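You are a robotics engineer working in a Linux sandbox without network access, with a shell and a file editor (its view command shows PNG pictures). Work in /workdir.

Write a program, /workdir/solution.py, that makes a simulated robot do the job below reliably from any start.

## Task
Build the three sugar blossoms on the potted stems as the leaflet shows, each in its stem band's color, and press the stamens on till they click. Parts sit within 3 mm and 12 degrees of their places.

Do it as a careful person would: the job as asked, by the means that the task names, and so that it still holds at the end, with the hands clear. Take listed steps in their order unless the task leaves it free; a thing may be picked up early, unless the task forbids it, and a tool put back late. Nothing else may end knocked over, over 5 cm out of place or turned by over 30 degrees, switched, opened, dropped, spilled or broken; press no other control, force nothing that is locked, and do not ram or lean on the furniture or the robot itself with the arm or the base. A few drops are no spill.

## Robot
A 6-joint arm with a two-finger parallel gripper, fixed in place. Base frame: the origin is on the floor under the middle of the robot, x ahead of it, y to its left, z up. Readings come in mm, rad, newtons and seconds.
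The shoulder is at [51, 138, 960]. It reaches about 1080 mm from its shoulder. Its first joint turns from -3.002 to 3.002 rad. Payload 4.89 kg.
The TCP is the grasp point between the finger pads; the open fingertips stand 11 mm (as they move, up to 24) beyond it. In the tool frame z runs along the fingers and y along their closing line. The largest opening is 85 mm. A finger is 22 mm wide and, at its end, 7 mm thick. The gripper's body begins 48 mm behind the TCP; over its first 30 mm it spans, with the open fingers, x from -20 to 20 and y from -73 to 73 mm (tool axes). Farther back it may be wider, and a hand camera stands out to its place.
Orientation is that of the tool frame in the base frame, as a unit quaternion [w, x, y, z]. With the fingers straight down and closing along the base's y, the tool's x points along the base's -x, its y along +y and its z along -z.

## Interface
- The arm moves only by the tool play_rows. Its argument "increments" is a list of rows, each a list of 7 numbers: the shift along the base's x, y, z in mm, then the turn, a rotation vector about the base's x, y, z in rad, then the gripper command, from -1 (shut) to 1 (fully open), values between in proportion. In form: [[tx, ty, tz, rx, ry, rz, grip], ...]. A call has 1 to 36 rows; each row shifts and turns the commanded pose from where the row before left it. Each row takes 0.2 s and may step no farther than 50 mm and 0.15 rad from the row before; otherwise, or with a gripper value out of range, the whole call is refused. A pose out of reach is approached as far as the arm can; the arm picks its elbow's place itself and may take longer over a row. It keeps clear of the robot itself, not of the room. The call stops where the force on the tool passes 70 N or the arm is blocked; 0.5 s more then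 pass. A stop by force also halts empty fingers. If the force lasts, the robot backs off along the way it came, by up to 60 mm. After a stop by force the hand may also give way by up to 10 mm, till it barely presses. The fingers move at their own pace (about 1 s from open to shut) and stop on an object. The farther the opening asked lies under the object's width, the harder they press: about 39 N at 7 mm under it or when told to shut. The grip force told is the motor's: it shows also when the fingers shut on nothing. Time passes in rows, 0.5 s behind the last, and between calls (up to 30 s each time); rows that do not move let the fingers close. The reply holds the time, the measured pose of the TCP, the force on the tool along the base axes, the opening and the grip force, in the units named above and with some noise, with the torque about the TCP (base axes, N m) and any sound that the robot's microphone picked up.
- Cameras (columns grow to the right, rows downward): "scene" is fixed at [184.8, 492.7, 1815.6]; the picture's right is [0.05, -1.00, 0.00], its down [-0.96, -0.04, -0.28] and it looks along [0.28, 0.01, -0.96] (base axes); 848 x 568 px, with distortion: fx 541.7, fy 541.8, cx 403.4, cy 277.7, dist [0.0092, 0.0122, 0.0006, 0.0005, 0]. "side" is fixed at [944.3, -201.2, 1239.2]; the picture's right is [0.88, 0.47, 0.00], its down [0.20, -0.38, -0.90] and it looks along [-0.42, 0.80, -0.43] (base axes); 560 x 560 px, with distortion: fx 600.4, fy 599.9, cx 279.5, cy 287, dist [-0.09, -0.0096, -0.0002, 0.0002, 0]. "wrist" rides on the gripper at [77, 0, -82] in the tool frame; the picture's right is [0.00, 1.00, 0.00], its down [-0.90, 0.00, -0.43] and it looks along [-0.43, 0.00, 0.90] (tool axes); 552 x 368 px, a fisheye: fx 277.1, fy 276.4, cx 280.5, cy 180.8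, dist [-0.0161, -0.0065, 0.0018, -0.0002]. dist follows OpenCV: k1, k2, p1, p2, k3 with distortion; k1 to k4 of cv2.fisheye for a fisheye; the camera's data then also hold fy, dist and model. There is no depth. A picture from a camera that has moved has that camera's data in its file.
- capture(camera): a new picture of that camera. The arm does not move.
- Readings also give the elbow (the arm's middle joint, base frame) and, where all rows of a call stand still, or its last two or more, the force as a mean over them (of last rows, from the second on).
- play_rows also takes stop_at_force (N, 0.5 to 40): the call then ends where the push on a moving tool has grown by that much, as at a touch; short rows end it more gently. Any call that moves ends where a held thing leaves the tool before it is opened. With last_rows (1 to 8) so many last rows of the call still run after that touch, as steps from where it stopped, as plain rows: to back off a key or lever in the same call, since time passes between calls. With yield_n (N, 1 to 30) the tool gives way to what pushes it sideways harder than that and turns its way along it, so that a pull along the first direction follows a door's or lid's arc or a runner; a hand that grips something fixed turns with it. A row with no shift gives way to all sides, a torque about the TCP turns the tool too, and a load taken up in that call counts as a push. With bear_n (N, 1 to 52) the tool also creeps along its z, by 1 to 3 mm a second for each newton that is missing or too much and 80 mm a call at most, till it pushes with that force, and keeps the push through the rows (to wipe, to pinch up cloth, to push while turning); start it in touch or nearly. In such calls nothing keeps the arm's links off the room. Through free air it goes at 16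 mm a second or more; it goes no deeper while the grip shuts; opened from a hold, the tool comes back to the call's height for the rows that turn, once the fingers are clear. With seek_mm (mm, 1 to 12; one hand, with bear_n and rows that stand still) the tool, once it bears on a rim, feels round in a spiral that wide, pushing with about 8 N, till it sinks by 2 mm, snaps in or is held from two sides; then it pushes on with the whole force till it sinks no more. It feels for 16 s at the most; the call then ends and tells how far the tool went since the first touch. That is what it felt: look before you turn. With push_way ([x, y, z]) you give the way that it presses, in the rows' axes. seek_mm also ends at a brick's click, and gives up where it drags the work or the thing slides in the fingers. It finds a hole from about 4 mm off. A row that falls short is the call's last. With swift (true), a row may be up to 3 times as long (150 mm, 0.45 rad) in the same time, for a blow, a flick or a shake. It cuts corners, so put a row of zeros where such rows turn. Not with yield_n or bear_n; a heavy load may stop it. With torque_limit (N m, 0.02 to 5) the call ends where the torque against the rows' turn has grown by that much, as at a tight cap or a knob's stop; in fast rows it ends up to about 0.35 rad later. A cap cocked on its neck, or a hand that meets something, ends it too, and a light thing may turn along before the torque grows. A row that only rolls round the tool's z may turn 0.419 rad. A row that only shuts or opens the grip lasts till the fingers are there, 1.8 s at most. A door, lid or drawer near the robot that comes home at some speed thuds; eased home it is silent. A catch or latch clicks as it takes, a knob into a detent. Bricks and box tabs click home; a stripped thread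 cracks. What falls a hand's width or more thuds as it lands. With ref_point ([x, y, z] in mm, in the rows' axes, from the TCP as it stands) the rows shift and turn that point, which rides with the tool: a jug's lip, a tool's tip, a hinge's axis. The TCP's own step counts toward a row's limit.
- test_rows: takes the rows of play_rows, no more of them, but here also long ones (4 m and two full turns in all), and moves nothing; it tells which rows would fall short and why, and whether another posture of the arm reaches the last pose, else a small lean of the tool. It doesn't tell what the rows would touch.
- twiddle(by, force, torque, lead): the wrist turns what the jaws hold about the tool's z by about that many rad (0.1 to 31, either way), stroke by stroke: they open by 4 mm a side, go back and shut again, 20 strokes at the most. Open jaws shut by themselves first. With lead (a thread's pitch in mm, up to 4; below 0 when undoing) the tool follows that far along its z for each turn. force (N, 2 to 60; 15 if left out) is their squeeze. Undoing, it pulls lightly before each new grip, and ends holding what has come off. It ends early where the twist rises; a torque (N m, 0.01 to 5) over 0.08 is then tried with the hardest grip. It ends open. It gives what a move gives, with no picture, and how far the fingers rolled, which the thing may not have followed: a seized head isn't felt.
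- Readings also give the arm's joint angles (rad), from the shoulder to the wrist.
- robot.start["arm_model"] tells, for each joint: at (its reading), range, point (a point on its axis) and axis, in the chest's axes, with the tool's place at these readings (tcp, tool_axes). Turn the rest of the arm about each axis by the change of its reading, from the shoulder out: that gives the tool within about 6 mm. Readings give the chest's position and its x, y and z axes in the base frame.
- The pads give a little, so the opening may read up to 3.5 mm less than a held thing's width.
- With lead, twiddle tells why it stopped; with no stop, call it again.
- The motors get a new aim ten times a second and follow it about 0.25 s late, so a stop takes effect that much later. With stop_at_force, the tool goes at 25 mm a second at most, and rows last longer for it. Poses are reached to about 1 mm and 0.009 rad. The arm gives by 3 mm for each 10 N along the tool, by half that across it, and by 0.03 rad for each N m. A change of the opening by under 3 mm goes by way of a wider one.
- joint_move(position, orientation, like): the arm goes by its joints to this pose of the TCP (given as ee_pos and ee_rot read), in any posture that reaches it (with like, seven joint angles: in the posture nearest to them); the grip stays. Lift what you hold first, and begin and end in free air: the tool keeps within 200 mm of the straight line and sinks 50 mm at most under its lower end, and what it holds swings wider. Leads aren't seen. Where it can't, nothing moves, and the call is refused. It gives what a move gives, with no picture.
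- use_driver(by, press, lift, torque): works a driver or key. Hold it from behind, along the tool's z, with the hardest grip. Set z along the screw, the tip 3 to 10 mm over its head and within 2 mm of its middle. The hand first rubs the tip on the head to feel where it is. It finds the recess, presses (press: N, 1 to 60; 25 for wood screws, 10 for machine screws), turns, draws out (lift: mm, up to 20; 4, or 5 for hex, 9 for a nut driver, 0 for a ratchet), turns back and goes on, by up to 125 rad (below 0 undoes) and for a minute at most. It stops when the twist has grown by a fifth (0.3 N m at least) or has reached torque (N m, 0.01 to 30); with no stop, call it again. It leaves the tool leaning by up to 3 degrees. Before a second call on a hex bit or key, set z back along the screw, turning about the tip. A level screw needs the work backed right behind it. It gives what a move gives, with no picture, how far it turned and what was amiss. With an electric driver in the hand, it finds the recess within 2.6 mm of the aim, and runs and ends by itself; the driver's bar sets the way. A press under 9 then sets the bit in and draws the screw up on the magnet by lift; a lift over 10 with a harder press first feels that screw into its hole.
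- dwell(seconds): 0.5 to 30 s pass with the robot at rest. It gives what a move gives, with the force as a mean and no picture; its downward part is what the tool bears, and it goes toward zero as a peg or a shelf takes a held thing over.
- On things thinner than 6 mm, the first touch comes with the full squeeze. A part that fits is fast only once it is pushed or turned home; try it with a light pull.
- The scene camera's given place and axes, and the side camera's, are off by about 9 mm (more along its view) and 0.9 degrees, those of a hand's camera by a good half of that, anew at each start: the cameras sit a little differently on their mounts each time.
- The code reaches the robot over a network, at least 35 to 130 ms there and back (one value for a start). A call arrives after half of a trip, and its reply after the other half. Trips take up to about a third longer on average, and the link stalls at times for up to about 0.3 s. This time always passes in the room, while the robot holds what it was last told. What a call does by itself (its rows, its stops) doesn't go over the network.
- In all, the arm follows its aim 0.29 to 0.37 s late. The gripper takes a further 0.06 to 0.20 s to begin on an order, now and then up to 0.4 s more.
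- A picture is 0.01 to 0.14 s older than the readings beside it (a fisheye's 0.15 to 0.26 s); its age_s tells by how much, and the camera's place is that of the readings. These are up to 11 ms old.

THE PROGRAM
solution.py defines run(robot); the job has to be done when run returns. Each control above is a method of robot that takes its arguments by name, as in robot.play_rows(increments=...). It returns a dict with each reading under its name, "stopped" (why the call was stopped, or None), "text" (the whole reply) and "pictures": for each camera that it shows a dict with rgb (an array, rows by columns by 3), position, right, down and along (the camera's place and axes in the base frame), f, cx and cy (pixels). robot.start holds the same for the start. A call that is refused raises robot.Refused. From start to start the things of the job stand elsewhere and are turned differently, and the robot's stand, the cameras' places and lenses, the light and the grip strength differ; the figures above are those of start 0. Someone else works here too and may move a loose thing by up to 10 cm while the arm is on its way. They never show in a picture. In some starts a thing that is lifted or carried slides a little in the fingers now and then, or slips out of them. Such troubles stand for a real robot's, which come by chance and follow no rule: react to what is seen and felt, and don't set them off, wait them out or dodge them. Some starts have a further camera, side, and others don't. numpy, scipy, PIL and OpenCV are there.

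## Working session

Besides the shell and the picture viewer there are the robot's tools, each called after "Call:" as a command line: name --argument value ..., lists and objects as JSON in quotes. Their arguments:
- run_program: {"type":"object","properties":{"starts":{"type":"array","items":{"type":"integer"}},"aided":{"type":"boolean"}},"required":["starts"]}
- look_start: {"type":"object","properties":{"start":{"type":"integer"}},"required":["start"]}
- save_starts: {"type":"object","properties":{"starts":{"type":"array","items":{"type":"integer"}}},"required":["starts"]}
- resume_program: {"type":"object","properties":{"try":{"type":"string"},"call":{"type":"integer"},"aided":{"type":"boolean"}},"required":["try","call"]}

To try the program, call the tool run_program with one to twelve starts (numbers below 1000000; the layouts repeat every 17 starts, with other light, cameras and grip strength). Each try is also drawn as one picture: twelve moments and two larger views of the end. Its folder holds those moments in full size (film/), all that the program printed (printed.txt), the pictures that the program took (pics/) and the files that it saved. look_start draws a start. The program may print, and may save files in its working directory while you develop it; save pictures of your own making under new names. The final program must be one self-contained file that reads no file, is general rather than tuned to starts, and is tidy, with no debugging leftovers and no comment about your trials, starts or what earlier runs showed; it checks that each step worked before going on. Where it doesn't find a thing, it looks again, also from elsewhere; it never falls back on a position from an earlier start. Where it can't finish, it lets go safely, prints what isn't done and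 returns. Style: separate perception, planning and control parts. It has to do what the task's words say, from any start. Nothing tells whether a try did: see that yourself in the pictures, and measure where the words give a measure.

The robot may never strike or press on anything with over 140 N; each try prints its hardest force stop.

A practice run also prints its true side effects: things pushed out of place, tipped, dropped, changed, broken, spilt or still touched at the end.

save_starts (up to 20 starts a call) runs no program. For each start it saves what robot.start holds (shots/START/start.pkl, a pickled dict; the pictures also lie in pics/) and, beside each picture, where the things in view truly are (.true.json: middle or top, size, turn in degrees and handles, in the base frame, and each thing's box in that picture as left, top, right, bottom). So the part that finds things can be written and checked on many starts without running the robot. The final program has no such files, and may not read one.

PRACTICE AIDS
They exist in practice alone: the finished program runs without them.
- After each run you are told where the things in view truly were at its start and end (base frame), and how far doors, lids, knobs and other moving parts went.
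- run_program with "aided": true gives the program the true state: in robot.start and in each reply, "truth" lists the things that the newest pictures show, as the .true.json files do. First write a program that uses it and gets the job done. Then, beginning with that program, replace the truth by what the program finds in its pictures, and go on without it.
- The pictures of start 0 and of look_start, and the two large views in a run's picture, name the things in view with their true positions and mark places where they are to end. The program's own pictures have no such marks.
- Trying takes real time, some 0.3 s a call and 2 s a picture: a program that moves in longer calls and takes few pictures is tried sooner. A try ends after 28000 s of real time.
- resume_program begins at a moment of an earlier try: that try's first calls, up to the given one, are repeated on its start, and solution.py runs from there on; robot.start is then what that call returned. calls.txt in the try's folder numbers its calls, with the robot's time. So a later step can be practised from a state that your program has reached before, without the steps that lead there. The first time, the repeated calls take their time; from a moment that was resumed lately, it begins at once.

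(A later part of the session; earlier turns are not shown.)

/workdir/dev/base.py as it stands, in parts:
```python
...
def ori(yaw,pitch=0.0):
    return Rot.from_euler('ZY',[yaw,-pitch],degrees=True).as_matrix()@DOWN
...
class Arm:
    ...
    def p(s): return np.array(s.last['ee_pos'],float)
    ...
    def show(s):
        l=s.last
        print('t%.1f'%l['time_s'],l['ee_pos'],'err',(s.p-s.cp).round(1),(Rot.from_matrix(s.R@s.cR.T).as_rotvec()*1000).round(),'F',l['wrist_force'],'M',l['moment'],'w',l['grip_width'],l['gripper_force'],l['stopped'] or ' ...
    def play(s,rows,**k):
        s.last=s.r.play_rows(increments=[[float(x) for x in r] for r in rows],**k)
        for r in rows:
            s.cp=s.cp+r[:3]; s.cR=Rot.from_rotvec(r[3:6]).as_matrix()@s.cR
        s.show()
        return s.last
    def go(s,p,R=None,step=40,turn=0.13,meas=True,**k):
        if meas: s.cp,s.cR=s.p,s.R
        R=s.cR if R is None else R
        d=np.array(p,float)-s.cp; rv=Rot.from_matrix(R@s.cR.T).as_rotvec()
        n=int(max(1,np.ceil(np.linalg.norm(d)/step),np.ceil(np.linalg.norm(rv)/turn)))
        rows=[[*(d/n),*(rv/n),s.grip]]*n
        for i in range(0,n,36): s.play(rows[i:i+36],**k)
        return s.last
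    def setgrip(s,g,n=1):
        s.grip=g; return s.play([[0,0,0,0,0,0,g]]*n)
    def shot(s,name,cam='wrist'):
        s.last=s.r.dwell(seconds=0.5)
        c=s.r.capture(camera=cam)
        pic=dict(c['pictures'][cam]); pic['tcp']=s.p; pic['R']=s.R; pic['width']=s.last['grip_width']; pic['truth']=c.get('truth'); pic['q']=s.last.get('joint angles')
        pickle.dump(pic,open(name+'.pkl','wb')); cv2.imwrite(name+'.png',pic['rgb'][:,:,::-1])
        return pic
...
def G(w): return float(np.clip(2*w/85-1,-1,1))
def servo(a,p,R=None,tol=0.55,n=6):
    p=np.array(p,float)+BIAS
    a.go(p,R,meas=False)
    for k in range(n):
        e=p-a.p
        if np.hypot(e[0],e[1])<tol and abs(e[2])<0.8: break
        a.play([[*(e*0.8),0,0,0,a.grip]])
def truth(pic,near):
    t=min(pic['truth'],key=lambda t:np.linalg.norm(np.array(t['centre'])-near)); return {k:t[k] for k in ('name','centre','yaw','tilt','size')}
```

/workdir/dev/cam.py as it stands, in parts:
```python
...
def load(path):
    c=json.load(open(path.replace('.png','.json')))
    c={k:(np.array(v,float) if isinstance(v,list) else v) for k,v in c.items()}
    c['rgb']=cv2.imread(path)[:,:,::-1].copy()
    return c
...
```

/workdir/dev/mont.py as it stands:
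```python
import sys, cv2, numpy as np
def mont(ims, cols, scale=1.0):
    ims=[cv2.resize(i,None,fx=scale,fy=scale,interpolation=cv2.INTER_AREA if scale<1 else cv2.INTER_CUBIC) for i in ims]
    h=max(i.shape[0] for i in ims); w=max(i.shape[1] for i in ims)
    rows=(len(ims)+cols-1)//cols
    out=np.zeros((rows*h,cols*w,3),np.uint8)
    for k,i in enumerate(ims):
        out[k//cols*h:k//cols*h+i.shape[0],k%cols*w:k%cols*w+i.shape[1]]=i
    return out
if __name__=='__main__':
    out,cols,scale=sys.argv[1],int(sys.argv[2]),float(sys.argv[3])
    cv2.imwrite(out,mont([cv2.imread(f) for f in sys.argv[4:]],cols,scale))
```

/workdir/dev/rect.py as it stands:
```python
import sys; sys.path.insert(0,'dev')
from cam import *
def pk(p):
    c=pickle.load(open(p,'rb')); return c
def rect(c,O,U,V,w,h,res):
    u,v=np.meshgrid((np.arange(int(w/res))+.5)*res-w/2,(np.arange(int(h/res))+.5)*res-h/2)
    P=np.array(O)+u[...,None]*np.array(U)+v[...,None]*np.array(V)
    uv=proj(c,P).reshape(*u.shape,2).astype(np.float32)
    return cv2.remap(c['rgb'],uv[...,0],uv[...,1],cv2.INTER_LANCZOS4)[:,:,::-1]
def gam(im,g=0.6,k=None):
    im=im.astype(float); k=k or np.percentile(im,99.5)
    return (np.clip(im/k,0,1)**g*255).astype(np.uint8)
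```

```bash
cd /workdir; sed -e 's/\["stopped in row.*//' -e 's/the force on the tool changed.*got//' -e "s/, 'size': \[[^]]*\]//g" -e 's/M \[[^]]*\]//' runs/005_start0/printed.txt | awk '/TOUCH/{print; next} /=====/{f=1} f' | grep -v '^t.*w [0-9.]* 0\.[0-2] *$' | cut -c1-170 | head -120
```

```text
TOUCH 85 [600.81 449.73 769.07] : [-0.04, -0.07, 0.23]
TOUCH 58 [600.21 449.83 777.47] : [-0.5, -0.24, 0.34]
TOUCH 43 [599.21 448.93 772.77] : [0.05, 0.2, -0.02]
TOUCH 27 [601.51 449.23 772.97] : [-0.11, 0.07, 0.32]
TOUCH 12 [599.91 449.13 773.57] : [0.02, 0.08, 0.06]
===== leaf
t50.4 [683.7, 427.2, 799.0] err [ 0.   0.5 -0.2] [ 0. -0.  1.] F [0.4, 0.3, 0.2]  w 30.3 0.3  
t53.1 [683.8, 427.3, 799.1] err [ 0.1  0.6 -0.1] [ 0. -0.  1.] F [-0.7, -0.9, 0.0]  w 18.4 0.0  ['mean force: [0.08, -0.06, 0.0]']
t54.4 [683.7, 427.3, 799.1] err [ 0.   0.6 -0.1] [ 0. -0.  1.] F [0.1, 0.8, 0.0]  w 15.2 0.1  ['mean force: [-0.06, 0.14, 0.23]']
t55.7 [683.7, 427.3, 799.1] err [ 0.   0.6 -0.1] [ 0. -0.  1.] F [0.1, 0.1, 0.4]  w 12.5 0.0  ['mean force: [-0.34, -0.03, -0.09]']
t57.0 [683.7, 427.3, 799.1] err [ 0.   0.6 -0.1] [ 0. -0.  1.] F [0.2, 0.1, -0.3]  w 11.6 16.1  ['mean force: [0.08, -0.24, 0.06]']
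hold [-0.27281359  0.25014545 23.37      ]
{'name': 'leaf pair', 'centre': [684.0, 427.0, 778.0], 'yaw': -41.0, 'tilt': 1}
t59.9 [683.9, 426.3, 814.3] err [ 0.2 -0.4  0.1] [ 0. -0.  1.] F [0.7, 0.3, 0.2]  w 11.6 16.0  
t61.6 [685.7, 426.3, 999.1] err [ 1.7 -0.7 -0.9] [ 1. -2.  1.] F [0.3, -0.2, -0.5]  w 11.6 16.1  
{'name': 'leaf pair', 'centre': [685.0, 426.0, 978.0], 'yaw': -41.0, 'tilt': 1}
t65.5 [521.2, 495.0, 1000.7] err [0.  0.2 0.7] [-0. -2.  3.] F [0.1, 0.7, -0.2]  w 11.6 15.2  
t66.6 [521.5, 496.1, 959.7] err [0.6 0.6 0.6] [-2.  0.  5.] F [0.2, 0.4, -0.2]  w 11.6 15.7  
t67.5 [521.3, 495.9, 959.9] err [0.9 0.9 1.3] [ 0. -0.  5.] F [0.4, 0.5, 0.1]  w 11.6 15.9  
t68.4 [520.2, 495.6, 958.9] err [0.2 0.9 0.9] [-0. -2.  5.] F [0.8, -0.2, -0.5]  w 11.6 15.8  
t69.3 [520.0, 494.6, 959.0] err [-0.5  0.   0.9] [ 0. -0.  5.] F [0.5, -0.2, -0.4]  w 11.6 15.9  
t70.2 [521.0, 495.8, 960.2] err [-0.2  0.5  2. ] [ 0. -0.  5.] F [-0.1, -0.1, 0.3]  w 11.6 16.2  
t71.1 [521.1, 495.6, 959.0] err [-0.   0.6  1.7] [ 0. -0.  5.] F [-0.4, 1.0, -0.3]  w 11.6 15.6  
{'name': 'leaf pair', 'centre': [521.0, 496.0, 938.0], 'yaw': -114.0, 'tilt': 1}
t75.0 [521.0, 495.2, 947.5] err [-0.1  0.2  0.2] [-2.  0.  5.] F [-0.5, -1.6, 0.6]  w 11.6 16.0  
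t81.9 [520.8, 495.0, 919.1] err [-0.3 -0.   1.8] [ 0. -0.  5.] F [-0.5, 0.2, -0.1]  w 11.6 16.5 stopped in row 30:  
{'name': 'leaf pair', 'centre': [521.0, 495.0, 898.0], 'yaw': -114.0, 'tilt': 1}
t84.6 [520.9, 495.0, 919.1] err [-0.2 -0.   1.8] [ 0. -0. -3.] F [-0.5, 0.0, -0.6]  w 19.9 0.0  ['mean force: [0.33, 0.02, -0.18]']
{'name': 'leaf pair', 'centre': [521.0, 495.0, 898.0], 'yaw': -114.0, 'tilt': 0}
{'name': 'leaf pair', 'centre': [521.0, 495.0, 898.0], 'yaw': -114.0, 'tilt': 0} {'name': 'potted stems', 'centre': [556.0, 562.0, 851.0], 'yaw': -115.0, 'tilt': 0}
===== calyx
t92.3 [614.2, 378.4, 999.9] err [ 1.2 -0.6 -0.1] [1. 7. 8.] F [0.4, -0.6, -0.9]  w 38.1 0.3  
t97.8 [613.0, 379.4, 800.5] err [ 0.3 -0.3 -0.2] [2. 1. 5.] F [-0.5, 1.0, -0.6]  w 28.0 0.1  ['mean force: [-0.27, -0.1, 0.09]']
t99.7 [613.0, 379.4, 800.6] err [ 0.3 -0.3 -0.1] [2. 1. 5.] F [-0.1, 0.5, 0.2]  w 27.5 9.7  ['mean force: [0.13, 0.02, 0.19]']
hold [1.82916621e-02 3.65882204e-01 2.48706995e+01]
{'name': 'calyx', 'centre': [613.0, 379.0, 781.0], 'yaw': -40.0, 'tilt': 1}
t102.6 [613.2, 379.3, 815.4] err [ 0.5 -0.4 -0.3] [2. 1. 5.] F [-0.6, 0.1, -0.2]  w 27.5 9.6  
t104.2 [613.8, 378.5, 998.2] err [ 0.8 -0.5 -1.8] [-1.  2.  5.] F [-0.1, 0.1, 0.6]  w 27.5 9.4  
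{'name': 'calyx', 'centre': [614.0, 379.0, 979.0], 'yaw': -40.0, 'tilt': 1}
t108.2 [519.6, 495.5, 998.5] err [-1.8  0.8 -1.5] [0. 2. 1.] F [0.3, 0.4, -0.4]  w 27.5 8.9  
t109.0 [520.7, 495.6, 960.1] err [-0.4  0.2 -0.5] [0. 2. 3.] F [0.3, -0.3, 0.1]  w 27.5 9.5  
{'name': 'calyx', 'centre': [521.0, 495.0, 941.0], 'yaw': -114.0, 'tilt': 1}
t112.6 [521.2, 495.2, 954.2] err [ 0.1 -0.2  3.6] [-2.  2.  3.] F [-0.5, -0.8, -0.4]  w 27.5 9.8 stopped in row 8:  
{'name': 'calyx', 'centre': [521.0, 496.0, 935.0], 'yaw': -114.0, 'tilt': 0}
t115.5 [521.2, 495.9, 954.7] err [0.1 0.5 4.1] [-2.  2.  3.] F [0.2, 0.0, -0.4]  w 35.9 0.1  ['mean force: [-0.22, -0.54, 0.32]']
{'name': 'calyx', 'centre': [521.0, 495.0, 907.0], 'yaw': -109.0, 'tilt': 0}
{'name': 'calyx', 'centre': [521.0, 495.0, 907.0], 'yaw': -109.0, 'tilt': 0} {'name': 'potted stems', 'centre': [556.0, 562.0, 851.0], 'yaw': -115.0, 'tilt': 0}
===== large
t123.8 [259.1, 854.8, 1001.9] err [ 3.1 -9.2  1.9] [  9.  -1. -25.] F [0.2, 0.0, 0.1]  w 70.2 0.0  ['out of reach, approached as far as the arm can: row 12 (row 12: joint
t134.5 [255.3, 865.2, 801.8] err [ 4.1 -8.   0.2] [  9.  -1. -26.] F [0.5, -0.2, 0.9]  w 59.8 0.1  ['mean force: [0.07, 0.08, 0.13]']
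t135.8 [255.3, 865.2, 802.1] err [ 4.1 -8.   0.5] [  9.  -1. -26.] F [-0.4, -0.5, 0.0]  w 57.4 36.5  ['mean force: [0.05, -0.09, 0.19]']
hold [ 0.27092271 -0.80653156 26.36448383]
{'name': 'large petal ring', 'centre': [255.0, 865.0, 782.0], 'yaw': -43.0, 'tilt': 0}
t137.7 [255.3, 865.1, 802.1] err [  4.1  -8.1 -14.5] [  9.  -1. -26.] F [-0.2, 0.8, -0.3]  w 57.4 3.2 stopped in row 1: the held thing left the tool; the commanded pose i
t139.4 [259.2, 853.4, 985.2] err [  3.2 -10.6 -14.8] [ 12.  -2. -26.] F [0.2, -0.6, 0.2]  w 57.4 3.0  
{'name': 'large petal ring', 'centre': [259.0, 853.0, 965.0], 'yaw': -43.0, 'tilt': 0}
t143.7 [526.0, 488.6, 986.7] err [  4.3  -6.  -13.3] [  7.  -4. -26.] F [-0.6, -0.4, -0.1]  w 57.4 3.2  
t145.2 [525.5, 488.1, 949.0] err [  4.1  -7.2 -13.1] [  5.  -7. -26.] F [-0.1, 0.1, 0.5]  w 57.4 4.1  
t146.1 [522.0, 494.2, 959.6] err [  4.   -6.8 -13. ] [  5.  -7. -26.] F [-0.1, 0.1, -0.2]  w 57.4 4.3  
t147.0 [522.2, 495.1, 960.8] err [  4.7  -6.7 -13.8] [  5.  -7. -26.] F [0.1, 0.0, -0.3]  w 57.4 3.7  
t147.9 [521.0, 493.9, 961.7] err [  4.1  -8.1 -13.9] [  5.  -7. -26.] F [0.0, 0.6, -0.7]  w 57.4 4.0  
t148.8 [521.1, 495.1, 961.4] err [  4.   -7.9 -14.5] [  5.  -7. -26.] F [-0.1, 0.5, -0.5]  w 57.4 3.8  
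{'name': 'large petal ring', 'centre': [521.0, 495.0, 945.0], 'yaw': -115.0, 'tilt': 26}
t152.9 [520.7, 494.8, 952.4] err [  3.6  -8.2 -13.5] [  3.  -5. -24.] F [0.3, -0.9, -1.3]  w 57.4 4.6 stopped in row 10:  
{'name': 'large petal ring', 'centre': [521.0, 495.0, 937.0], 'yaw': -115.0, 'tilt': 26}
t155.6 [520.8, 495.9, 952.7] err [  3.7  -7.1 -13.2] [  5.  -5. -26.] F [0.6, 0.9, 0.0]  w 65.9 0.1  ['mean force: [0.03, 0.0, 0.11]']
{'name': 'large petal ring', 'centre': [518.0, 495.0, 919.0], 'yaw': -127.0, 'tilt': 0}
{'name': 'large petal ring', 'centre': [518.0, 495.0, 919.0], 'yaw': -127.0, 'tilt': 0} {'name': 'potted stems', 'centre': [555.0, 561.0, 851.0], 'yaw': -117.0, 'tilt': 0
===== small
t169.6 [261.5, 740.6, 807.1] err [ 0.6 -0.  -1.1] [ 3. -3. -2.] F [-0.3, 0.7, -0.6]  w 44.2 0.0  ['mean force: [-0.06, 0.02, -0.08]']
t170.8 [261.5, 740.6, 807.2] err [ 0.6 -0.  -1. ] [ 3. -3. -2.] F [0.7, -0.9, -0.2]  w 42.9 4.7  ['mean force: [0.03, 0.0, 0.12]']
t172.5 [261.5, 740.6, 807.3] err [ 0.6 -0.  -0.9] [ 3. -3. -2.] F [-0.1, -0.2, 0.1]  w 42.9 20.2  ['mean force: [-0.01, -0.06, 0.24]']
hold [-0.04160966 -0.09663219 31.57047404]
{'name': 'small petal ring', 'centre': [262.0, 740.0, 782.0], 'yaw': -44.0, 'tilt': 0}
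t175.4 [260.6, 740.2, 823.5] err [-0.3 -0.4  0.3] [ 3. -3. -2.] F [-0.4, 0.8, -0.2]  w 42.9 21.0  
t177.1 [261.8, 737.7, 1000.9] err [-0.2 -2.3  0.9] [ 3. -3. -2.] F [0.1, 0.3, -0.1]  w 42.9 20.6  
{'name': 'small petal ring', 'centre': [262.0, 738.0, 976.0], 'yaw': -44.0, 'tilt': 0}
t181.0 [520.5, 493.9, 1000.2] err [-0.9 -0.8  0.2] [-1. -4.  1.] F [0.2, 0.1, -0.6]  w 42.9 20.5  
t181.9 [520.5, 493.9, 967.3] err [-0.6 -1.5 -0. ] [-1. -6.  1.] F [-0.2, 0.0, -0.5]  w 42.9 20.4  
t182.8 [521.2, 496.3, 967.6] err [-0.3 -0.3  0.3] [-1. -6.  1.] F [0.4, 0.0, 0.4]  w 42.9 20.5  
t183.7 [521.2, 496.2, 967.8] err [-0.2  0.4  0.7] [-1. -6.  1.] F [0.1, -0.1, 0.7]  w 42.9 20.8  
t184.6 [520.4, 494.9, 966.7] err [-0.9 -0.3  0. ] [-1. -6.  1.] F [-0.7, 0.0, 0.2]  w 42.9 20.7  
t185.5 [521.3, 495.0, 967.6] err [-0.6 -0.6  0.5] [-1. -6.  1.] F [-0.3, 0.3, 0.3]  w 42.9 20.6  
{'name': 'small petal ring', 'centre': [521.0, 495.0, 943.0], 'yaw': -114.0, 'tilt': 0}
t188.9 [521.6, 495.1, 963.6] err [-0.3 -0.5  6.5] [-1. -6.  1.] F [-0.7, 0.0, -0.4]  w 42.9 20.4 stopped in row 8:  
{'name': 'small petal ring', 'centre': [521.0, 495.0, 939.0], 'yaw': -114.0, 'tilt': 0}
t191.6 [521.6, 495.1, 963.6] err [-0.3 -0.5  6.5] [-1. -6.  1.] F [-0.5, -0.5, 0.1]  w 51.6 0.1  ['mean force: [-0.01, -0.06, 0.0]']
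{'name': 'small petal ring', 'centre': [528.0, 495.0, 927.0], 'yaw': -111.0, 'tilt': 32}
{'name': 'small petal ring', 'centre': [528.0, 495.0, 927.0], 'yaw': -111.0, 'tilt': 32} {'name': 'potted stems', 'centre': [555.0, 561.0, 851.0], 'yaw': -117.0, 'tilt': 
===== stamen
t205.7 [715.0, 290.6, 805.2] err [-1.2  0.8 -1.7] [-3.  1. -6.] F [0.4, 0.0, -0.3]  w 12.8 3.1  ['mean force: [0.31, -0.15, 0.04]']
t207.2 [715.0, 290.6, 805.1] err [-1.2  0.8 -1.8] [-3.  1. -6.] F [-0.1, 0.9, 0.4]  w 12.8 16.3  ['mean force: [0.15, 0.05, 0.01]']
hold [ 0.07442029  0.30833278 29.37000668]
{'name': 'stamen', 'centre': [715.0, 291.0, 784.0], 'yaw': 139.0, 'tilt': 0}
t210.1 [715.0, 289.8, 821.9] err [-1.2  0.  -0. ] [-3.  1. -6.] F [-0.7, 0.5, -0.3]  w 12.8 16.8  
t211.8 [713.4, 289.6, 998.4] err [-1.6 -0.4 -1.6] [-3.  1. -6.] F [0.0, -1.4, 0.2]  w 12.8 16.9  
{'name': 'stamen', 'centre': [713.0, 290.0, 977.0], 'yaw': 139.0, 'tilt': 0}
t215.7 [520.6, 494.6, 997.2] err [-0.9 -0.1 -2.8] [ 2.  2. -1.] F [-0.5, 0.2, 0.3]  w 12.8 17.1  
t216.6 [520.8, 493.2, 963.0] err [-0.4 -2.1 -2.1] [3. 3. 1.] F [1.1, 0.3, 0.4]  w 12.8 17.0  
t217.5 [520.6, 495.4, 965.1] err [-0.9 -1.7 -1.7] [3. 3. 1.] F [-0.1, -0.5, -0.3]  w 12.8 17.5  
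t218.4 [520.7, 495.4, 965.1] err [-1.2 -1.6 -1.7] [3. 3. 1.] F [-0.7, 0.3, -0.3]  w 12.8 16.8  
{'name': 'stamen', 'centre': [521.0, 495.0, 944.0], 'yaw': 66.0, 'tilt': 0}
t221.8 [520.7, 496.4, 961.5] err [-1.2 -0.6  4.7] [3. 3. 1.] F [0.4, -0.1, 0.6]  w 12.8 16.5 stopped in row 8:  
{'name': 'stamen', 'centre': [521.0, 497.0, 940.0], 'yaw': 66.0, 'tilt': 0}
t224.4 [520.6, 496.3, 961.3] err [-1.3 -0.7  5.5] [3. 3. 1.] F [0.7, -0.2, 1.5]  w 12.8 17.0  ['mean force: [0.04, 0.06, 2.12]']
t225.9 [520.7, 496.3, 961.2] err [-1.2 -0.7  6.4] [3. 3. 1.] F [-0.6, 0.5, 4.3]  w 12.8 17.2  ['mean force: [-0.05, -0.32, 4.64]']
t227.4 [520.7, 496.3, 961.2] err [-1.2 -0.7  7.4] [3. 3. 1.] F [-0.9, -0.7, 4.0]  w 12.8 16.7  ['mean force: [-0.14, -0.18, 4.34]']
t228.9 [520.9, 497.2, 961.2] err [-1.   0.2  8.4] [5. 3. 1.] F [-0.8, -0.9, 6.5]  w 12.8 16.7  ['mean force: [-0.08, -0.83, 6.92]']
t230.4 [521.0, 497.4, 961.1] err [-0.9  0.4  9.3] [-3.  3.  1.] F [-0.2, -0.7, 8.1]  w 12.8 17.5  ['mean force: [0.16, 0.2, 8.22]']
t231.9 [521.0, 497.4, 960.8] err [-0.9  0.4 10. ] [-3.  3.  1.] F [-0.7, -0.1, 8.3]  w 12.8 17.0  ['mean force: [-0.3, -0.17, 8.37]']
t234.3 [520.8, 497.5, 961.5] err [-1.1  0.5 10.7] [-3.  3.  1.] F [0.1, 0.1, 1.2]  w 20.7 0.0  ['mean force: [-0.2, -0.07, 0.08]']
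{'name': 'stamen', 'centre': [530.0, 495.0, 930.0], 'yaw': 99.0, 'tilt': 85}
{'name': 'stamen', 'centre': [530.0, 495.0, 930.0], 'yaw': 99.0, 'tilt': 85} {'name': 'potted stems', 'centre': [555.0, 561.0, 851.0], 'yaw': -117.0, 'tilt': 0}
```

```bash
cd /workdir; python3 - <<'E'
import sys; sys.path.insert(0,'dev')
from rect import *
from mont import mont
R='runs/005_start0/'
cv2.imwrite('dev/m2.png',mont([gam(cv2.imread(R+n+k+'.png'),0.7)[150:330,180:380] for n in ['leaf','calyx','large','small','stamen'] for k in '013456'],6,1.6))
E
```

```text
(no output)
```

View /workdir/dev/m2.png

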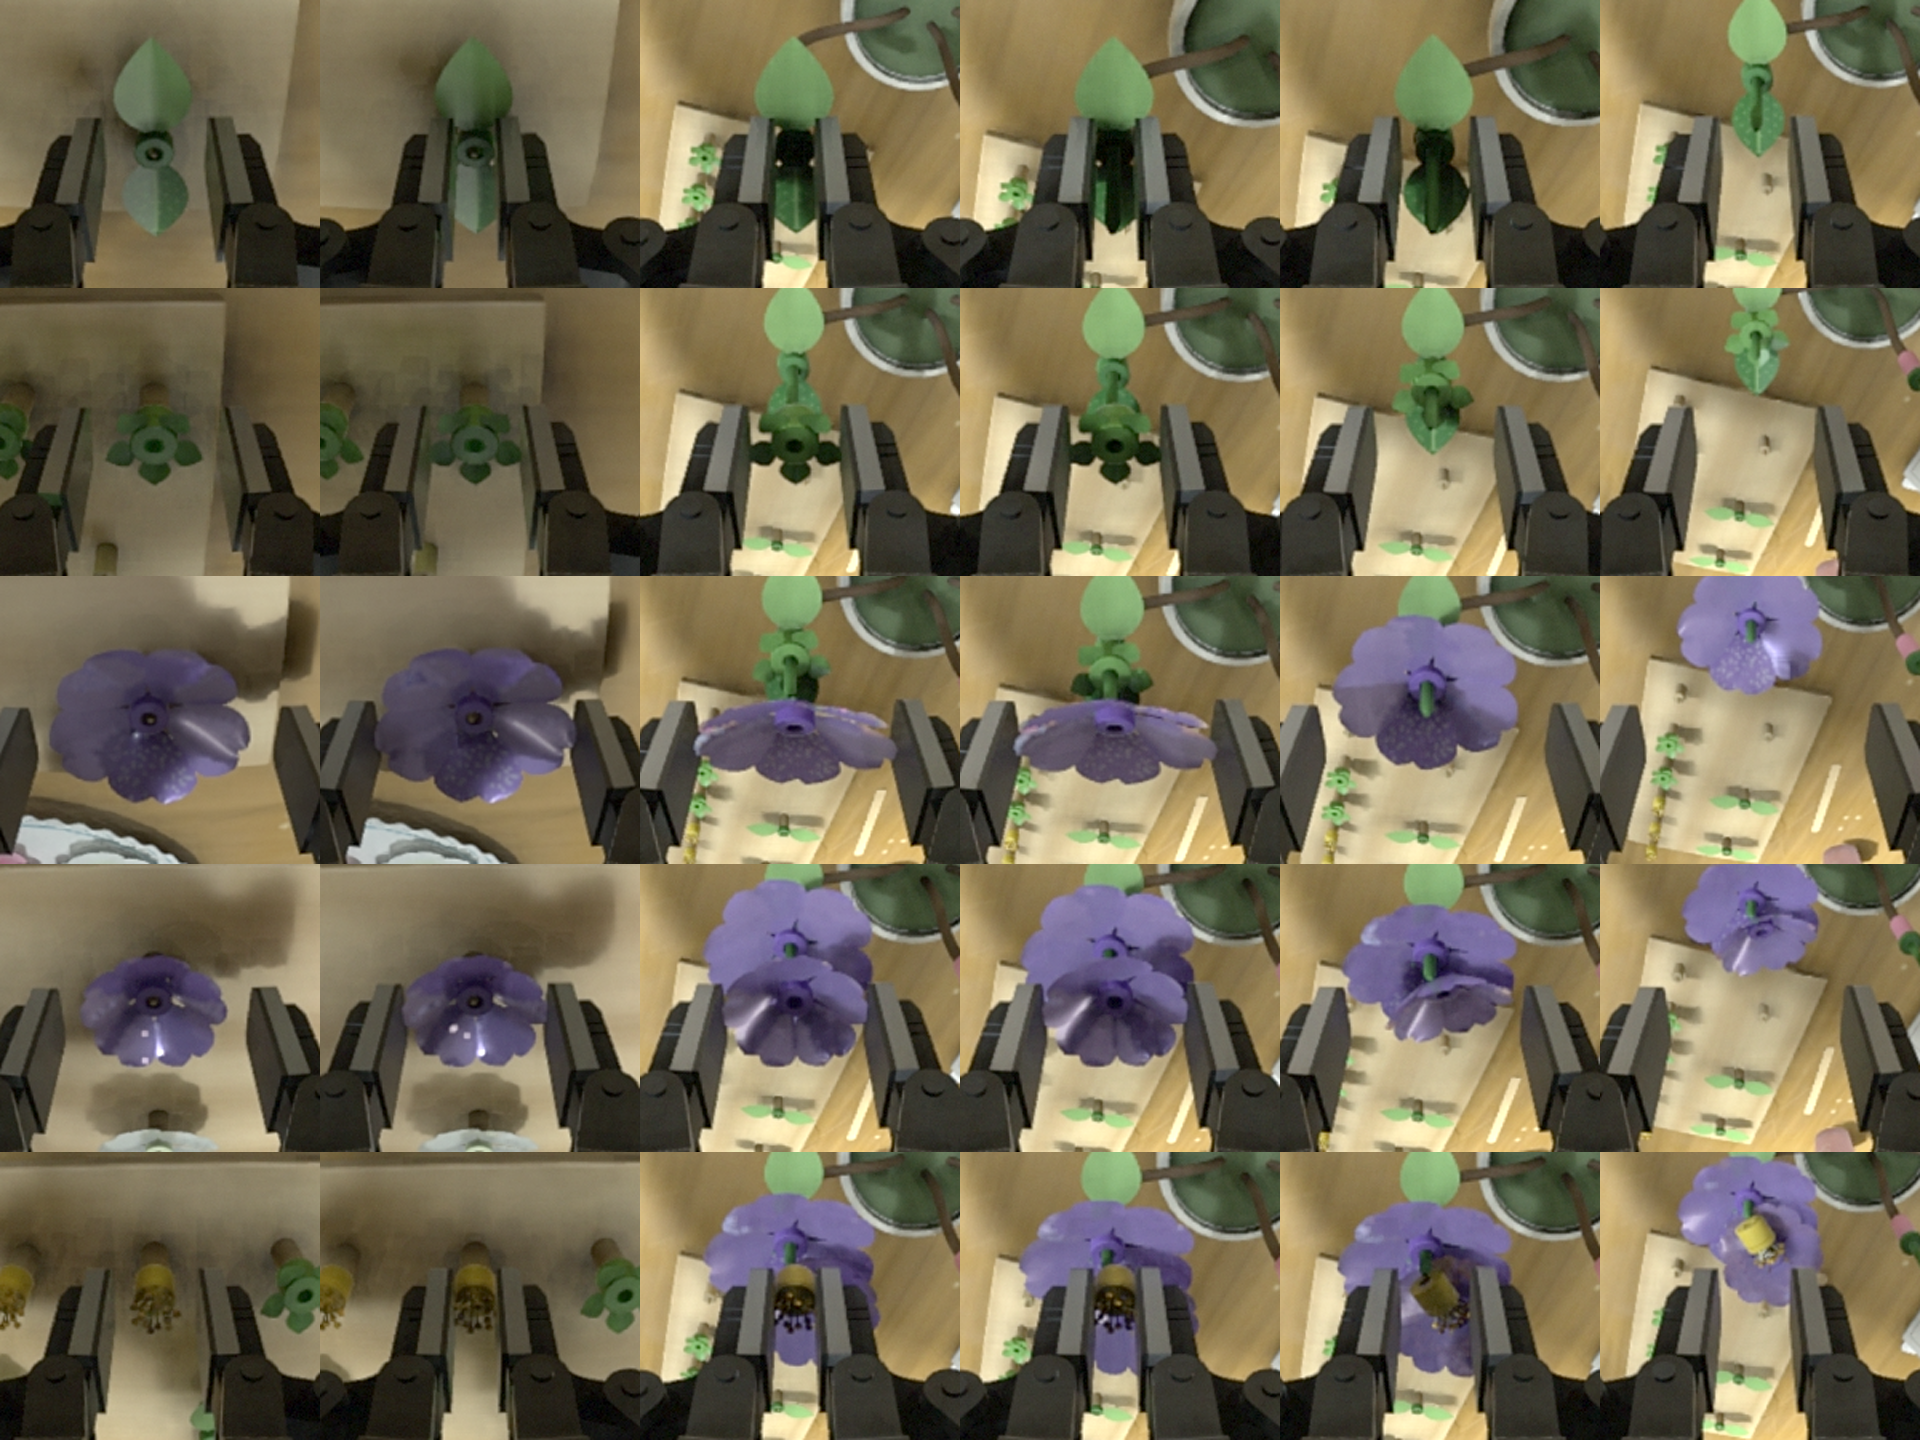

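```bash
cd /workdir; grep -B2 TOUCH runs/005_start0/printed.txt | cut -c1-160 | grep -v '^--' | awk 'NR%3!=1'; cat dev/base.py > solution.py; cat >> solution.py <<'E'
def run(robot):
    a=Arm(robot); log=[]
    def step(d,rv=(0,0,0),tag='',extra=0,**k):
        rows=[[*map(float,d),*map(float,rv),1.0]]+[[0,0,0,0,0,0,1.0]]*extra
        l=robot.play_rows(increments=rows,**k); a.last=l
        a.cp=a.cp+d; a.cR=Rot.from_rotvec(rv).as_matrix()@a.cR
        log.append((tag,a.cp.copy(),a.cR.copy(),a.p,a.R,l['joint angles']))
    a.go([600,600,1000],ori(45),meas=False)
    t=np.array([-600,540,0.])/807; r=np.array([540,600,0.])/807; z=np.array([0,0,1.])
    for tag,v in [('tan',t),('rad',r),('z',z)]:
        for s in [1]*14+[-1]*14: step(0.25*s*v,tag=tag)
    for tag,ax,L in [('w2',r,242),('w1',t,242)]:
        for s in [1]*14+[-1]*14:
            rv=ax*s*0.25/L; arm=np.array([0,0,-242.])+(100*r if tag=='w1' else 0)
            step(np.cross(rv,arm),rv,tag)
    rng=np.random.default_rng(0)
    for k in range(30):
        d=rng.normal(0,6,3); d=d-0.3*(a.cp-[600,600,1000]); step(d,tag='rand')
    pickle.dump(log,open('log.pkl','wb'))
    a.go([600,600,1000],ori(45),meas=False)
    jobs=[('leaftip',[684,427,781],139,-20,85,-1,15),('leaftip0',[753,369,781],139,0,85,-1,8),('calyx',[613,379,787],49+18,20,38,-1,19),('large',[321,802,789],46+18,20,70,-1,14),('small',[262,740,789],46-18,20,55,-1,17),('stamen',[715,290,783],49,20,24,-1,20)]
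    for n,P,yaw,pitch,op,g,ext in jobs:
        print('=====',n); P=np.array(P,float)
        a.grip=G(op); R=ori(yaw,pitch); T=P-R[:,2]*ext
        a.go([a.cp[0]*.9,a.cp[1]*.9,1000],meas=False); a.go([T[0]*.9,T[1]*.9,1000],R,meas=False); a.go(T+[0,0,35],meas=False)
        servo(a,T,n=3)
        a.shot(n+'0')
        a.setgrip(g,3)
        print(truth(a.shot(n+'1'),P))
        a.play([[0,0,3,0,0,0,a.grip]]*5)
        a.play([[0,0,30,0,0,0,a.grip],[-40,-40,0,0,0,0,a.grip],[40,40,0,0,0,0,a.grip],[0,0,-20,0,0,0,a.grip]]); a.last=robot.dwell(seconds=5); a.show()
        print(truth(a.shot(n+'2'),P+[0,0,20]))
        servo(a,T+[0,0,8],n=3); a.play([[0,0,-1,0,0,0,a.grip]]*7,stop_at_force=4); a.setgrip(G(op),3); a.go(a.p+[0,0,40]); print(truth(a.shot(n+'3'),P))
E
```

```text
t10.2 [600.4, 450.4, 769.8] err [ 0.4  0.4 10.8] [0. 0. 0.] F [-0.6, -0.1, -0.3] M [-0.03, 0.0, -0.02] w 85.2 0.6 stopped in row 18: the force on the tool chang
TOUCH 85 [600.81 449.73 769.07] : [-0.04, -0.07, 0.23]
t16.8 [599.8, 450.5, 778.1] err [-0.2  0.5 19.1] [0. 0. 0.] F [0.3, -0.4, 0.4] M [0.01, -0.01, 0.03] w 58.4 0.1 stopped in row 5: the force on the tool changed 
TOUCH 58 [600.21 449.83 777.47] : [-0.5, -0.24, 0.34]
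t24.4 [598.8, 449.6, 773.4] err [-1.2 -0.4 14.4] [0. 0. 0.] F [0.7, 0.3, 0.2] M [0.0, -0.01, 0.02] w 43.0 0.0 stopped in row 12: the force on the tool changed b
TOUCH 43 [599.21 448.93 772.77] : [0.05, 0.2, -0.02]
t32.1 [601.2, 449.9, 773.7] err [ 1.2 -0.1 14.7] [0. 0. 0.] F [-0.6, 0.0, -0.3] M [0.04, -0.01, -0.03] w 27.2 0.0 stopped in row 11: the force on the tool chang
TOUCH 27 [601.51 449.23 772.97] : [-0.11, 0.07, 0.32]
t39.5 [599.5, 449.7, 774.3] err [-0.5 -0.3 15.3] [0. 0. 0.] F [-0.1, -0.3, 0.7] M [-0.01, 0.01, 0.01] w 12.5 0.1 stopped in row 11: the force on the tool change
TOUCH 12 [599.91 449.13 773.57] : [0.02, 0.08, 0.06]
```

Call:
run_program --starts '[0]' --aided true

```text
start 0: the program crashed; ended at 171 s after 185 calls; force stops 0; side effects: spray leaves is still touched; picture: runs/006_start0/film.png
truly, at the start (base frame, mm): potted stems middle [557.0, 562.0, 851.0], turned -114.0 degrees; leaf pair middle [684.0, 427.0, 778.0], turned -41.0 degrees; calyx middle [613.0, 379.0, 781.0], turned -41.0 degrees; large petal ring middle [321.0, 802.0, 782.0], turned -44.0 degrees; small petal ring middle [327.0, 678.0, 782.0], turned -44.0 degrees; leaf pair middle [753.0, 369.0, 778.0], turned -41.0 degrees; calyx middle [648.0, 350.0, 781.0], turned -41.0 degrees; large petal ring middle [386.0, 740.0, 782.0], turned -44.0 degrees; small petal ring middle [197.0, 802.0, 782.0], turned -44.0 degrees; leaf pair middle [821.0, 310.0, 778.0], turned -41.0 degrees; calyx middle [682.0, 321.0, 781.0], turned -41.0 degrees; large petal ring middle [256.0, 864.0, 782.0], turned -44.0 degrees; small petal ring middle [262.0, 740.0, 782.0], turned -44.0 degrees; stamen middle [715.0, 290.0, 784.0], turned 139.0 degrees; stamen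 middle [749.0, 261.0, 784.0], turned 139.0 degrees; stamen middle [783.0, 232.0, 784.0], turned 139.0 degrees
truly, at the end (base frame, mm): potted stems middle [557.0, 562.0, 851.0], turned -114.0 degrees; leaf pair middle [685.0, 426.0, 804.0], turned -41.0 degrees; calyx middle [620.0, 379.0, 781.0], turned -41.0 degrees; large petal ring middle [321.0, 802.0, 782.0], turned -44.0 degrees; small petal ring middle [327.0, 678.0, 782.0], turned -44.0 degrees; leaf pair middle [759.0, 367.0, 778.0], turned -41.0 degrees; calyx middle [654.0, 349.0, 781.0], turned -41.0 degrees; large petal ring middle [386.0, 740.0, 782.0], turned -44.0 degrees; small petal ring middle [197.0, 802.0, 782.0], turned -44.0 degrees; leaf pair middle [827.0, 308.0, 778.0], turned -41.0 degrees; calyx middle [688.0, 320.0, 781.0], turned -41.0 degrees; large petal ring middle [256.0, 864.0, 782.0], turned -44.0 degrees; small petal ring middle [262.0, 740.0, 782.0], turned -44.0 degrees; stamen middle [721.0, 289.0, 784.0], turned 139.0 degrees; stamen middle [755.0, 259.0, 784.0], turned 139.0 degrees; stamen middle [789.0, 230.0, 784.0], turned 139.0 degrees
.3, 999.3] err [ 0.1  1.3 -0.7] [-1.  2.  3.] F [-0.5, 0.6, -0.2] M [0.01, -0.01, -0.03] w 85.2 0.1  
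t156.2 [600.3, 598.9, 1000.3] err [ 0.3 -1.1  0.3] [2. 1. 0.] F [-0.3, 0.1, -0.2] M [-0.01, 0.01, 0.01] w 85.2 0.1  
===== leaftip
t157.5 [540.6, 539.8, 1000.2] err [ 0.6 -0.2  0.2] [ 5. -2.  0.] F [1.3, 0.4, 0.5] M [0.03, 0.01, 0.0] w 85.2 0.0  
t160.8 [611.7, 387.8, 1001.4] err [-0.4  0.5  1.4] [ 0. -3.  2.] F [-0.8, -0.1, -0.5] M [0.02, -0.01, -0.02] w 85.2 0.0  
t162.5 [677.8, 431.8, 831.5] err [-2.3  1.4  1.4] [-2.  0. -1.] F [0.8, 0.0, -0.7] M [0.0, 0.04, -0.01] w 85.2 0.0  
t163.4 [677.9, 430.7, 797.4] err [-1.9 -0.3  1.6] [-1. -1. -1.] F [0.0, -0.2, -0.3] M [-0.01, 0.03, 0.0] w 85.2 0.0  
t164.3 [680.0, 431.9, 795.3] err [-1.4  0.6  0.7] [-1. -1. -1.] F [-0.5, -0.8, 0.4] M [0.02, -0.01, 0.0] w 85.2 0.1  
t165.2 [679.8, 430.8, 795.5] err [-1.4  0.2  0.5] [ 1. -3. -0.] F [0.1, 0.1, 0.1] M [0.02, 0.0, 0.04] w 85.2 0.1  
t168.4 [679.8, 431.6, 800.7] err [-1.4  1.   5.7] [-7.  4. -2.] F [-5.2, -0.2, 12.7] M [-0.13, 0.07, -0.06] w 7.2 24.7 stopped in row 1: the held thing left the tool; the commanded pose is now the measured one ['mean force: [0.09, 0.76, 1.92]', 'stopped in row 1: the held thing left the tool; the commanded pose is now the measured one']
{'name': 'leaf pair', 'centre': [685.0, 427.0, 793.0], 'yaw': -40.0, 'tilt': 82, 'size': [21.0, 74.0, 6.0]}
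t171.3 [680.6, 430.4, 811.5] err [-0.6 -0.2  1.5] [-1.  6.  1.] F [-0.3, -0.1, -0.2] M [0.02, 0.02, -0.01] w 5.7 38.6  
Traceback (most recent call last):
  File "solution.py", line 85, in run
    a.play([[0,0,30,0,0,0,a.grip],[-40,-40,0,0,0,0,a.grip],[40,40,0,0,0,0,a.grip],[0,0,-20,0,0,0,a.grip]]); a.last=robot.dwell(seconds=5); a.show()
    ~~~~~~^^^^^^^^^^^^^^^^^^^^^^^^^^^^^^^^^^^^^^^^^^^^^^^^^^^^^^^^^^^^^^^^^^^^^^^^^^^^^^^^^^^^^^^^^^^^^^^^
  File "solution.py", line 20, in play
    s.last=s.r.play_rows(increments=[[float(x) for x in r] for r in rows],**k)
           ~~~~~~~~~~~~~^^^^^^^^^^^^^^^^^^^^^^^^^^^^^^^^^^^^^^^^^^^^^^^^^^^^^^
Refused: row 2 steps farther than a row can; nothing moved
```

```bash
cd /workdir; python3 - <<'E'
import pickle,numpy as np
np.set_printoptions(precision=1,suppress=True,linewidth=220)
L=pickle.load(open('runs/006_start0/log.pkl','rb'))
t=np.array([-600,540,0.])/807; r=np.array([540,600,0.])/807; z=np.array([0,0,1.]); B=np.array([t,r,z])
for tag in ['tan','rad','z','w2','w1','rand']:
    l=[x for x in L if x[0]==tag]
    c=np.array([x[1] for x in l])-[600,600,1000]; p=np.array([x[3] for x in l])-[600,600,1000]-[-0.31,0.67,0.73]
    print(tag)
    if tag=='rand': print(((p-c)@B.T).T); continue
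    print((p@B.T).T)
    q=np.array([x[5] for x in l]); print(((q-L[0][5])*1000).round().astype(int).T[[0,1,3,4,5]])
import sys; sys.path.insert(0,'dev')
from rect import *
from mont import mont
R='runs/006_start0/'
cv2.imwrite('dev/m2.png',mont([gam(cv2.imread(R+'leaftip'+k+'.png'),0.7)[150:330,130:430] for k in '01'],2,2))
E
```

```text
tan
[[-0.6 -0.6 -0.6 -0.6  0.1  0.7  1.6  1.6  1.6  1.6  2.8  2.8  2.8  2.8  2.8  2.8  1.6  1.6  1.6  1.6  0.8  0.8  0.2  0.2  0.2  0.2 -0.3 -1.4]
 [ 0.7  0.7  0.7  0.7  1.4  0.6 -0.  -0.1 -0.1 -0.1  0.   0.   0.   0.   0.   0.  -0.  -0.  -0.  -0.   0.6  0.6 -0.  -0.  -0.  -0.   0.7 -0. ]
 [-1.6 -1.6 -0.2 -0.3 -1.5 -0.5 -0.4 -0.4 -0.4 -0.5 -0.2 -0.2 -0.2 -0.2 -0.2 -0.2 -0.5 -0.5 -0.5 -0.5 -0.5 -0.5 -0.4 -0.4 -0.4 -0.4 -0.4 -0.4]]
[[ 0  0  0  0  2  2  2  2  2  2  4  4  4  4  4  4  2  2  2  2  2  2  0  0  0  0  0 -2]
 [ 0  0  0  0  2  0 -3 -3 -3 -3 -3 -3 -3 -3 -3 -3 -3 -3 -3 -3  0  0 -3 -3 -3 -3  0 -3]
 [ 0  0 -1 -1 -3 -1  2  2  4  4  2  2  2  2  2  2  4  4  4  4 -1 -1  4  4  4  4 -1  4]
 [ 0  0 -1 -1 -1 -1  0  0  0  0  0  0  0  0  0  0  0  0  0  0 -1 -1  0  0  0  0 -1  0]
 [ 0  0  0  0  1  0  0  0  0  0  1  0  0  0  0  0  0  0  0  0  0  0  0  0  0  0  0  0]]
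rad
[[-1.4 -1.1 -1.2 -1.2 -0.4 -0.5 -0.5 -0.5 -1.3 -1.3 -1.3 -0.5 -0.5 -1.3 -1.1 -1.2 -1.1 -1.2 -1.2 -1.1 -0.4 -1.2 -1.3 -1.3 -0.4 -0.4 -1.8 -1.1]
 [-0.   1.2  1.2  1.2  2.1  2.   2.   2.   2.6  2.6  2.6  3.5  3.5  4.1  4.   3.9  2.7  2.7  2.7  2.8  2.1  1.4  1.4  1.4  0.5  0.5  0.6 -0.2]
 [-0.4 -0.4 -0.3 -0.3 -0.4 -0.4 -0.4 -0.4  0.6  0.6  0.6  0.5  0.7  0.2 -0.6 -0.7 -0.3 -0.5 -0.5 -0.5 -0.4 -0.4 -0.5 -0.5 -0.4 -0.5 -0.6 -0.3]]
[[ -2   0   0   0   0   0   0   0   0   0   0   0   0   0   0   0   0   0   0   0   0   0   0   0   0   0  -2   0]
 [ -3   2   2   2   4   4   4   4   7   7   7   9   9  11  11  11   7   7   7   7   4   2   2   2  -2   0   0  -3]
 [  4  -5  -5  -5 -10  -8  -8  -8 -15 -15 -15 -21 -21 -24 -22 -21 -14 -14 -14 -14  -8  -5  -5  -5  -1  -1  -1   4]
 [  0  -3  -3  -3  -5  -5  -5  -5 -10 -10 -10 -12 -12 -14 -10 -10  -7  -7  -7  -7  -5  -3  -3  -3  -1  -1  -1   0]
 [  0   0   0   0   1   0   0   0   0   0   0   1   0   0   0   0   0   0   0   0   0   0   0   0   0   0   0   1]]
z
[[-1.1 -1.1 -1.1 -1.2 -1.1 -1.1 -1.  -1.  -1.  -1.  -1.  -1.  -1.  -1.  -1.  -1.  -1.  -1.  -1.  -1.  -1.  -1.1 -1.1 -1.1 -1.1 -1.  -0.9 -0.9]
 [-0.2 -0.2 -0.2 -0.4 -0.3 -0.3 -0.2 -0.2 -0.2 -0.2 -0.2 -0.2 -0.3 -0.3 -0.3 -0.3 -0.3 -0.2 -0.2 -0.2 -0.2 -0.  -0.  -0.  -0.  -0.2 -0.2 -0.2]
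 [-0.4 -0.3 -0.3  0.8  0.8  0.8  1.7  1.7  1.7  1.7  1.7  1.7  2.7  2.7  2.7  2.7  2.7  1.6  1.7  1.7  1.7  0.6  0.6  0.6  0.6 -0.2 -0.2 -0.2]]
[[ 0  0  0  0  0  0  0  0  0  0  0  0  0  0  0  0  0  0  0  0  0  0  0  0  0  0  0  0]
 [-3 -3 -3 -3 -3 -3 -3 -3 -3 -3 -3 -3 -3 -3 -3 -3 -3 -3 -3 -3 -3 -3 -3 -3 -3 -3 -3 -3]
 [ 4  4  4  0  0  0 -1 -1 -1 -1 -1 -1 -3 -3 -3 -3 -3 -1 -1 -1 -1  2  2  2  2  4  4  4]
 [ 0  0  0 -3 -1 -1 -5 -5 -5 -5 -5 -5 -7 -7 -7 -7 -7 -5 -5 -5 -5 -1 -1 -1 -1  0  0  0]
 [ 0  0  0  0  0  0  0  0  0  0  0  0  0  0  0  0  0  0  0  0  0  0  0  0  0  0  0  0]]
w2
[[-0.8 -0.3  0.7  0.7  0.7  1.9  2.   2.   2.   2.   2.6  2.4  2.5  2.4  2.4  2.4  2.4  1.9  1.9  1.9  0.9  0.9  0.5  0.5  0.1  0.1 -0.7 -0.7]
 [-0.2  0.4 -0.3 -0.3 -0.3 -0.2 -0.1 -0.1 -0.1 -0.1  0.4  0.3  0.2  0.3  0.3  0.3  0.3 -0.4 -0.4 -0.4  0.4  0.4 -0.4 -0.4  0.3  0.3 -0.5 -0.6]
 [-1.3 -1.3 -1.3 -0.4 -0.5 -0.3 -0.3 -0.3 -0.3 -0.3 -0.5 -0.5 -0.5 -0.5 -0.5 -0.5 -0.5 -0.4 -0.4 -0.4 -0.5 -0.5 -0.5 -0.5 -0.5 -0.5 -0.4 -0.5]]
[[  0   0   2   2   2   4   4   4   4   4   4   0   2   2   2   2   2   0   0   0  -2   4   2   2   2   2   0   0]
 [ -3  -2  -3  -3  -3  -3  -3  -3  -3  -3  -2  -2  -2  -2  -2  -2  -2  -3  -3  -3  -2  -2  -3  -3  -2  -2  -3  -3]
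 [  6   2   6   4   4   4   4   4   4   4   0   0   0   0   0   0   0   4   4   4   0   0   6   6   0   0   6   6]
 [  2   0   4   0   0   0   0   0   0   0  -1  -3  -3  -3  -3  -3  -3  -1  -1  -1  -3   0   2   0  -1  -1   2   0]
 [  0   1   0   0   0   1   0   0   0   0   1 -11  -9  -9  -9  -9  -9  -9  -9  -9  -9   3   3   3   3   3   3   3]]
w1
[[-0.7 -0.7 -1.4 -1.  -0.7 -0.7 -0.7 -0.6 -0.9 -1.  -1.  -0.  -0.7 -0.7 -0.7 -0.7 -0.7 -0.7 -0.7 -0.7 -0.  -0.  -0.8 -0.3 -0.1 -0.7 -0.7 -0.7]
 [-0.5 -0.5 -1.1 -1.7 -1.8 -1.8 -1.9 -1.7 -3.1 -3.1 -3.1 -3.7 -4.5 -4.5 -4.5 -3.  -3.  -3.  -3.  -3.  -2.2 -2.4 -1.6 -1.5 -1.5 -0.6 -0.7 -0.7]
 [-0.5 -0.5 -1.4 -1.4 -0.5 -0.5 -0.4 -0.5 -1.1 -1.2 -1.2 -1.1 -1.3 -1.3 -1.3 -1.2 -1.2 -1.2 -1.2 -1.2 -1.3 -1.3 -1.2 -0.3 -0.4 -0.3 -0.3 -0.4]]
[[  0   0   0   0   0   0   2   2   0   0   0   2   0   0   0   0   0   0   0   0   2   2   0   4   4   0   0   0]
 [ -3  -3  -5  -9  -9  -9  -3  -3  -3  -3  -3  -5  -7  -7  -7  -3  -3  -3  -3  -3   0   0   2  -2  -2  -5  -5  -5]
 [  6   6  11  14  13  13   2   2   4   2   2   7  11  11  11   2   2   2   2   2  -1  -1  -7   0   0   7   7   7]
 [  0   0   6   7   4   4  -7  -7 -10 -12 -12 -10  -8  -8  -8 -12 -12 -12 -12 -12 -14 -14 -15  -7  -7   2   2   2]
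 [  3   3   3   3   3   3  10  10   5   5   5   5   5   5   5   5   5   5   5   5   5   5   5  10  10   3   3   3]]
rand
[[-0.4 -0.6 -0.5 -0.7  0.4  0.1  0.1 -0.8 -0.6  0.1 -1.3 -0.9 -1.4 -0.1 -0.1 -0.7 -0.8 -0.3 -0.3  0.  -1.3 -0.7 -1.1 -1.3 -0.7 -1.2 -0.7  0.1 -0.4 -1.9]
 [-0.   0.1  0.6  0.3  0.4 -0.3 -1.1 -0.1  0.4  0.3  0.5 -0.1  0.5 -0.4  0.2  0.6  0.1  0.1  0.7 -0.5 -0.3  0.4 -0.6 -0.3 -0.3  0.2 -0.7 -1.  -0.1  0.4]
 [-0.4 -0.8 -1.2 -1.4 -0.1 -0.9 -0.6 -0.5 -0.9 -0.8 -0.4 -0.4 -1.2 -0.5 -0.1  0.2 -0.  -0.3 -0.2  0.  -0.8 -0.4  0.4 -1.7 -1.3 -0.2 -0.1 -0.2 -0.7 -1.7]]
```

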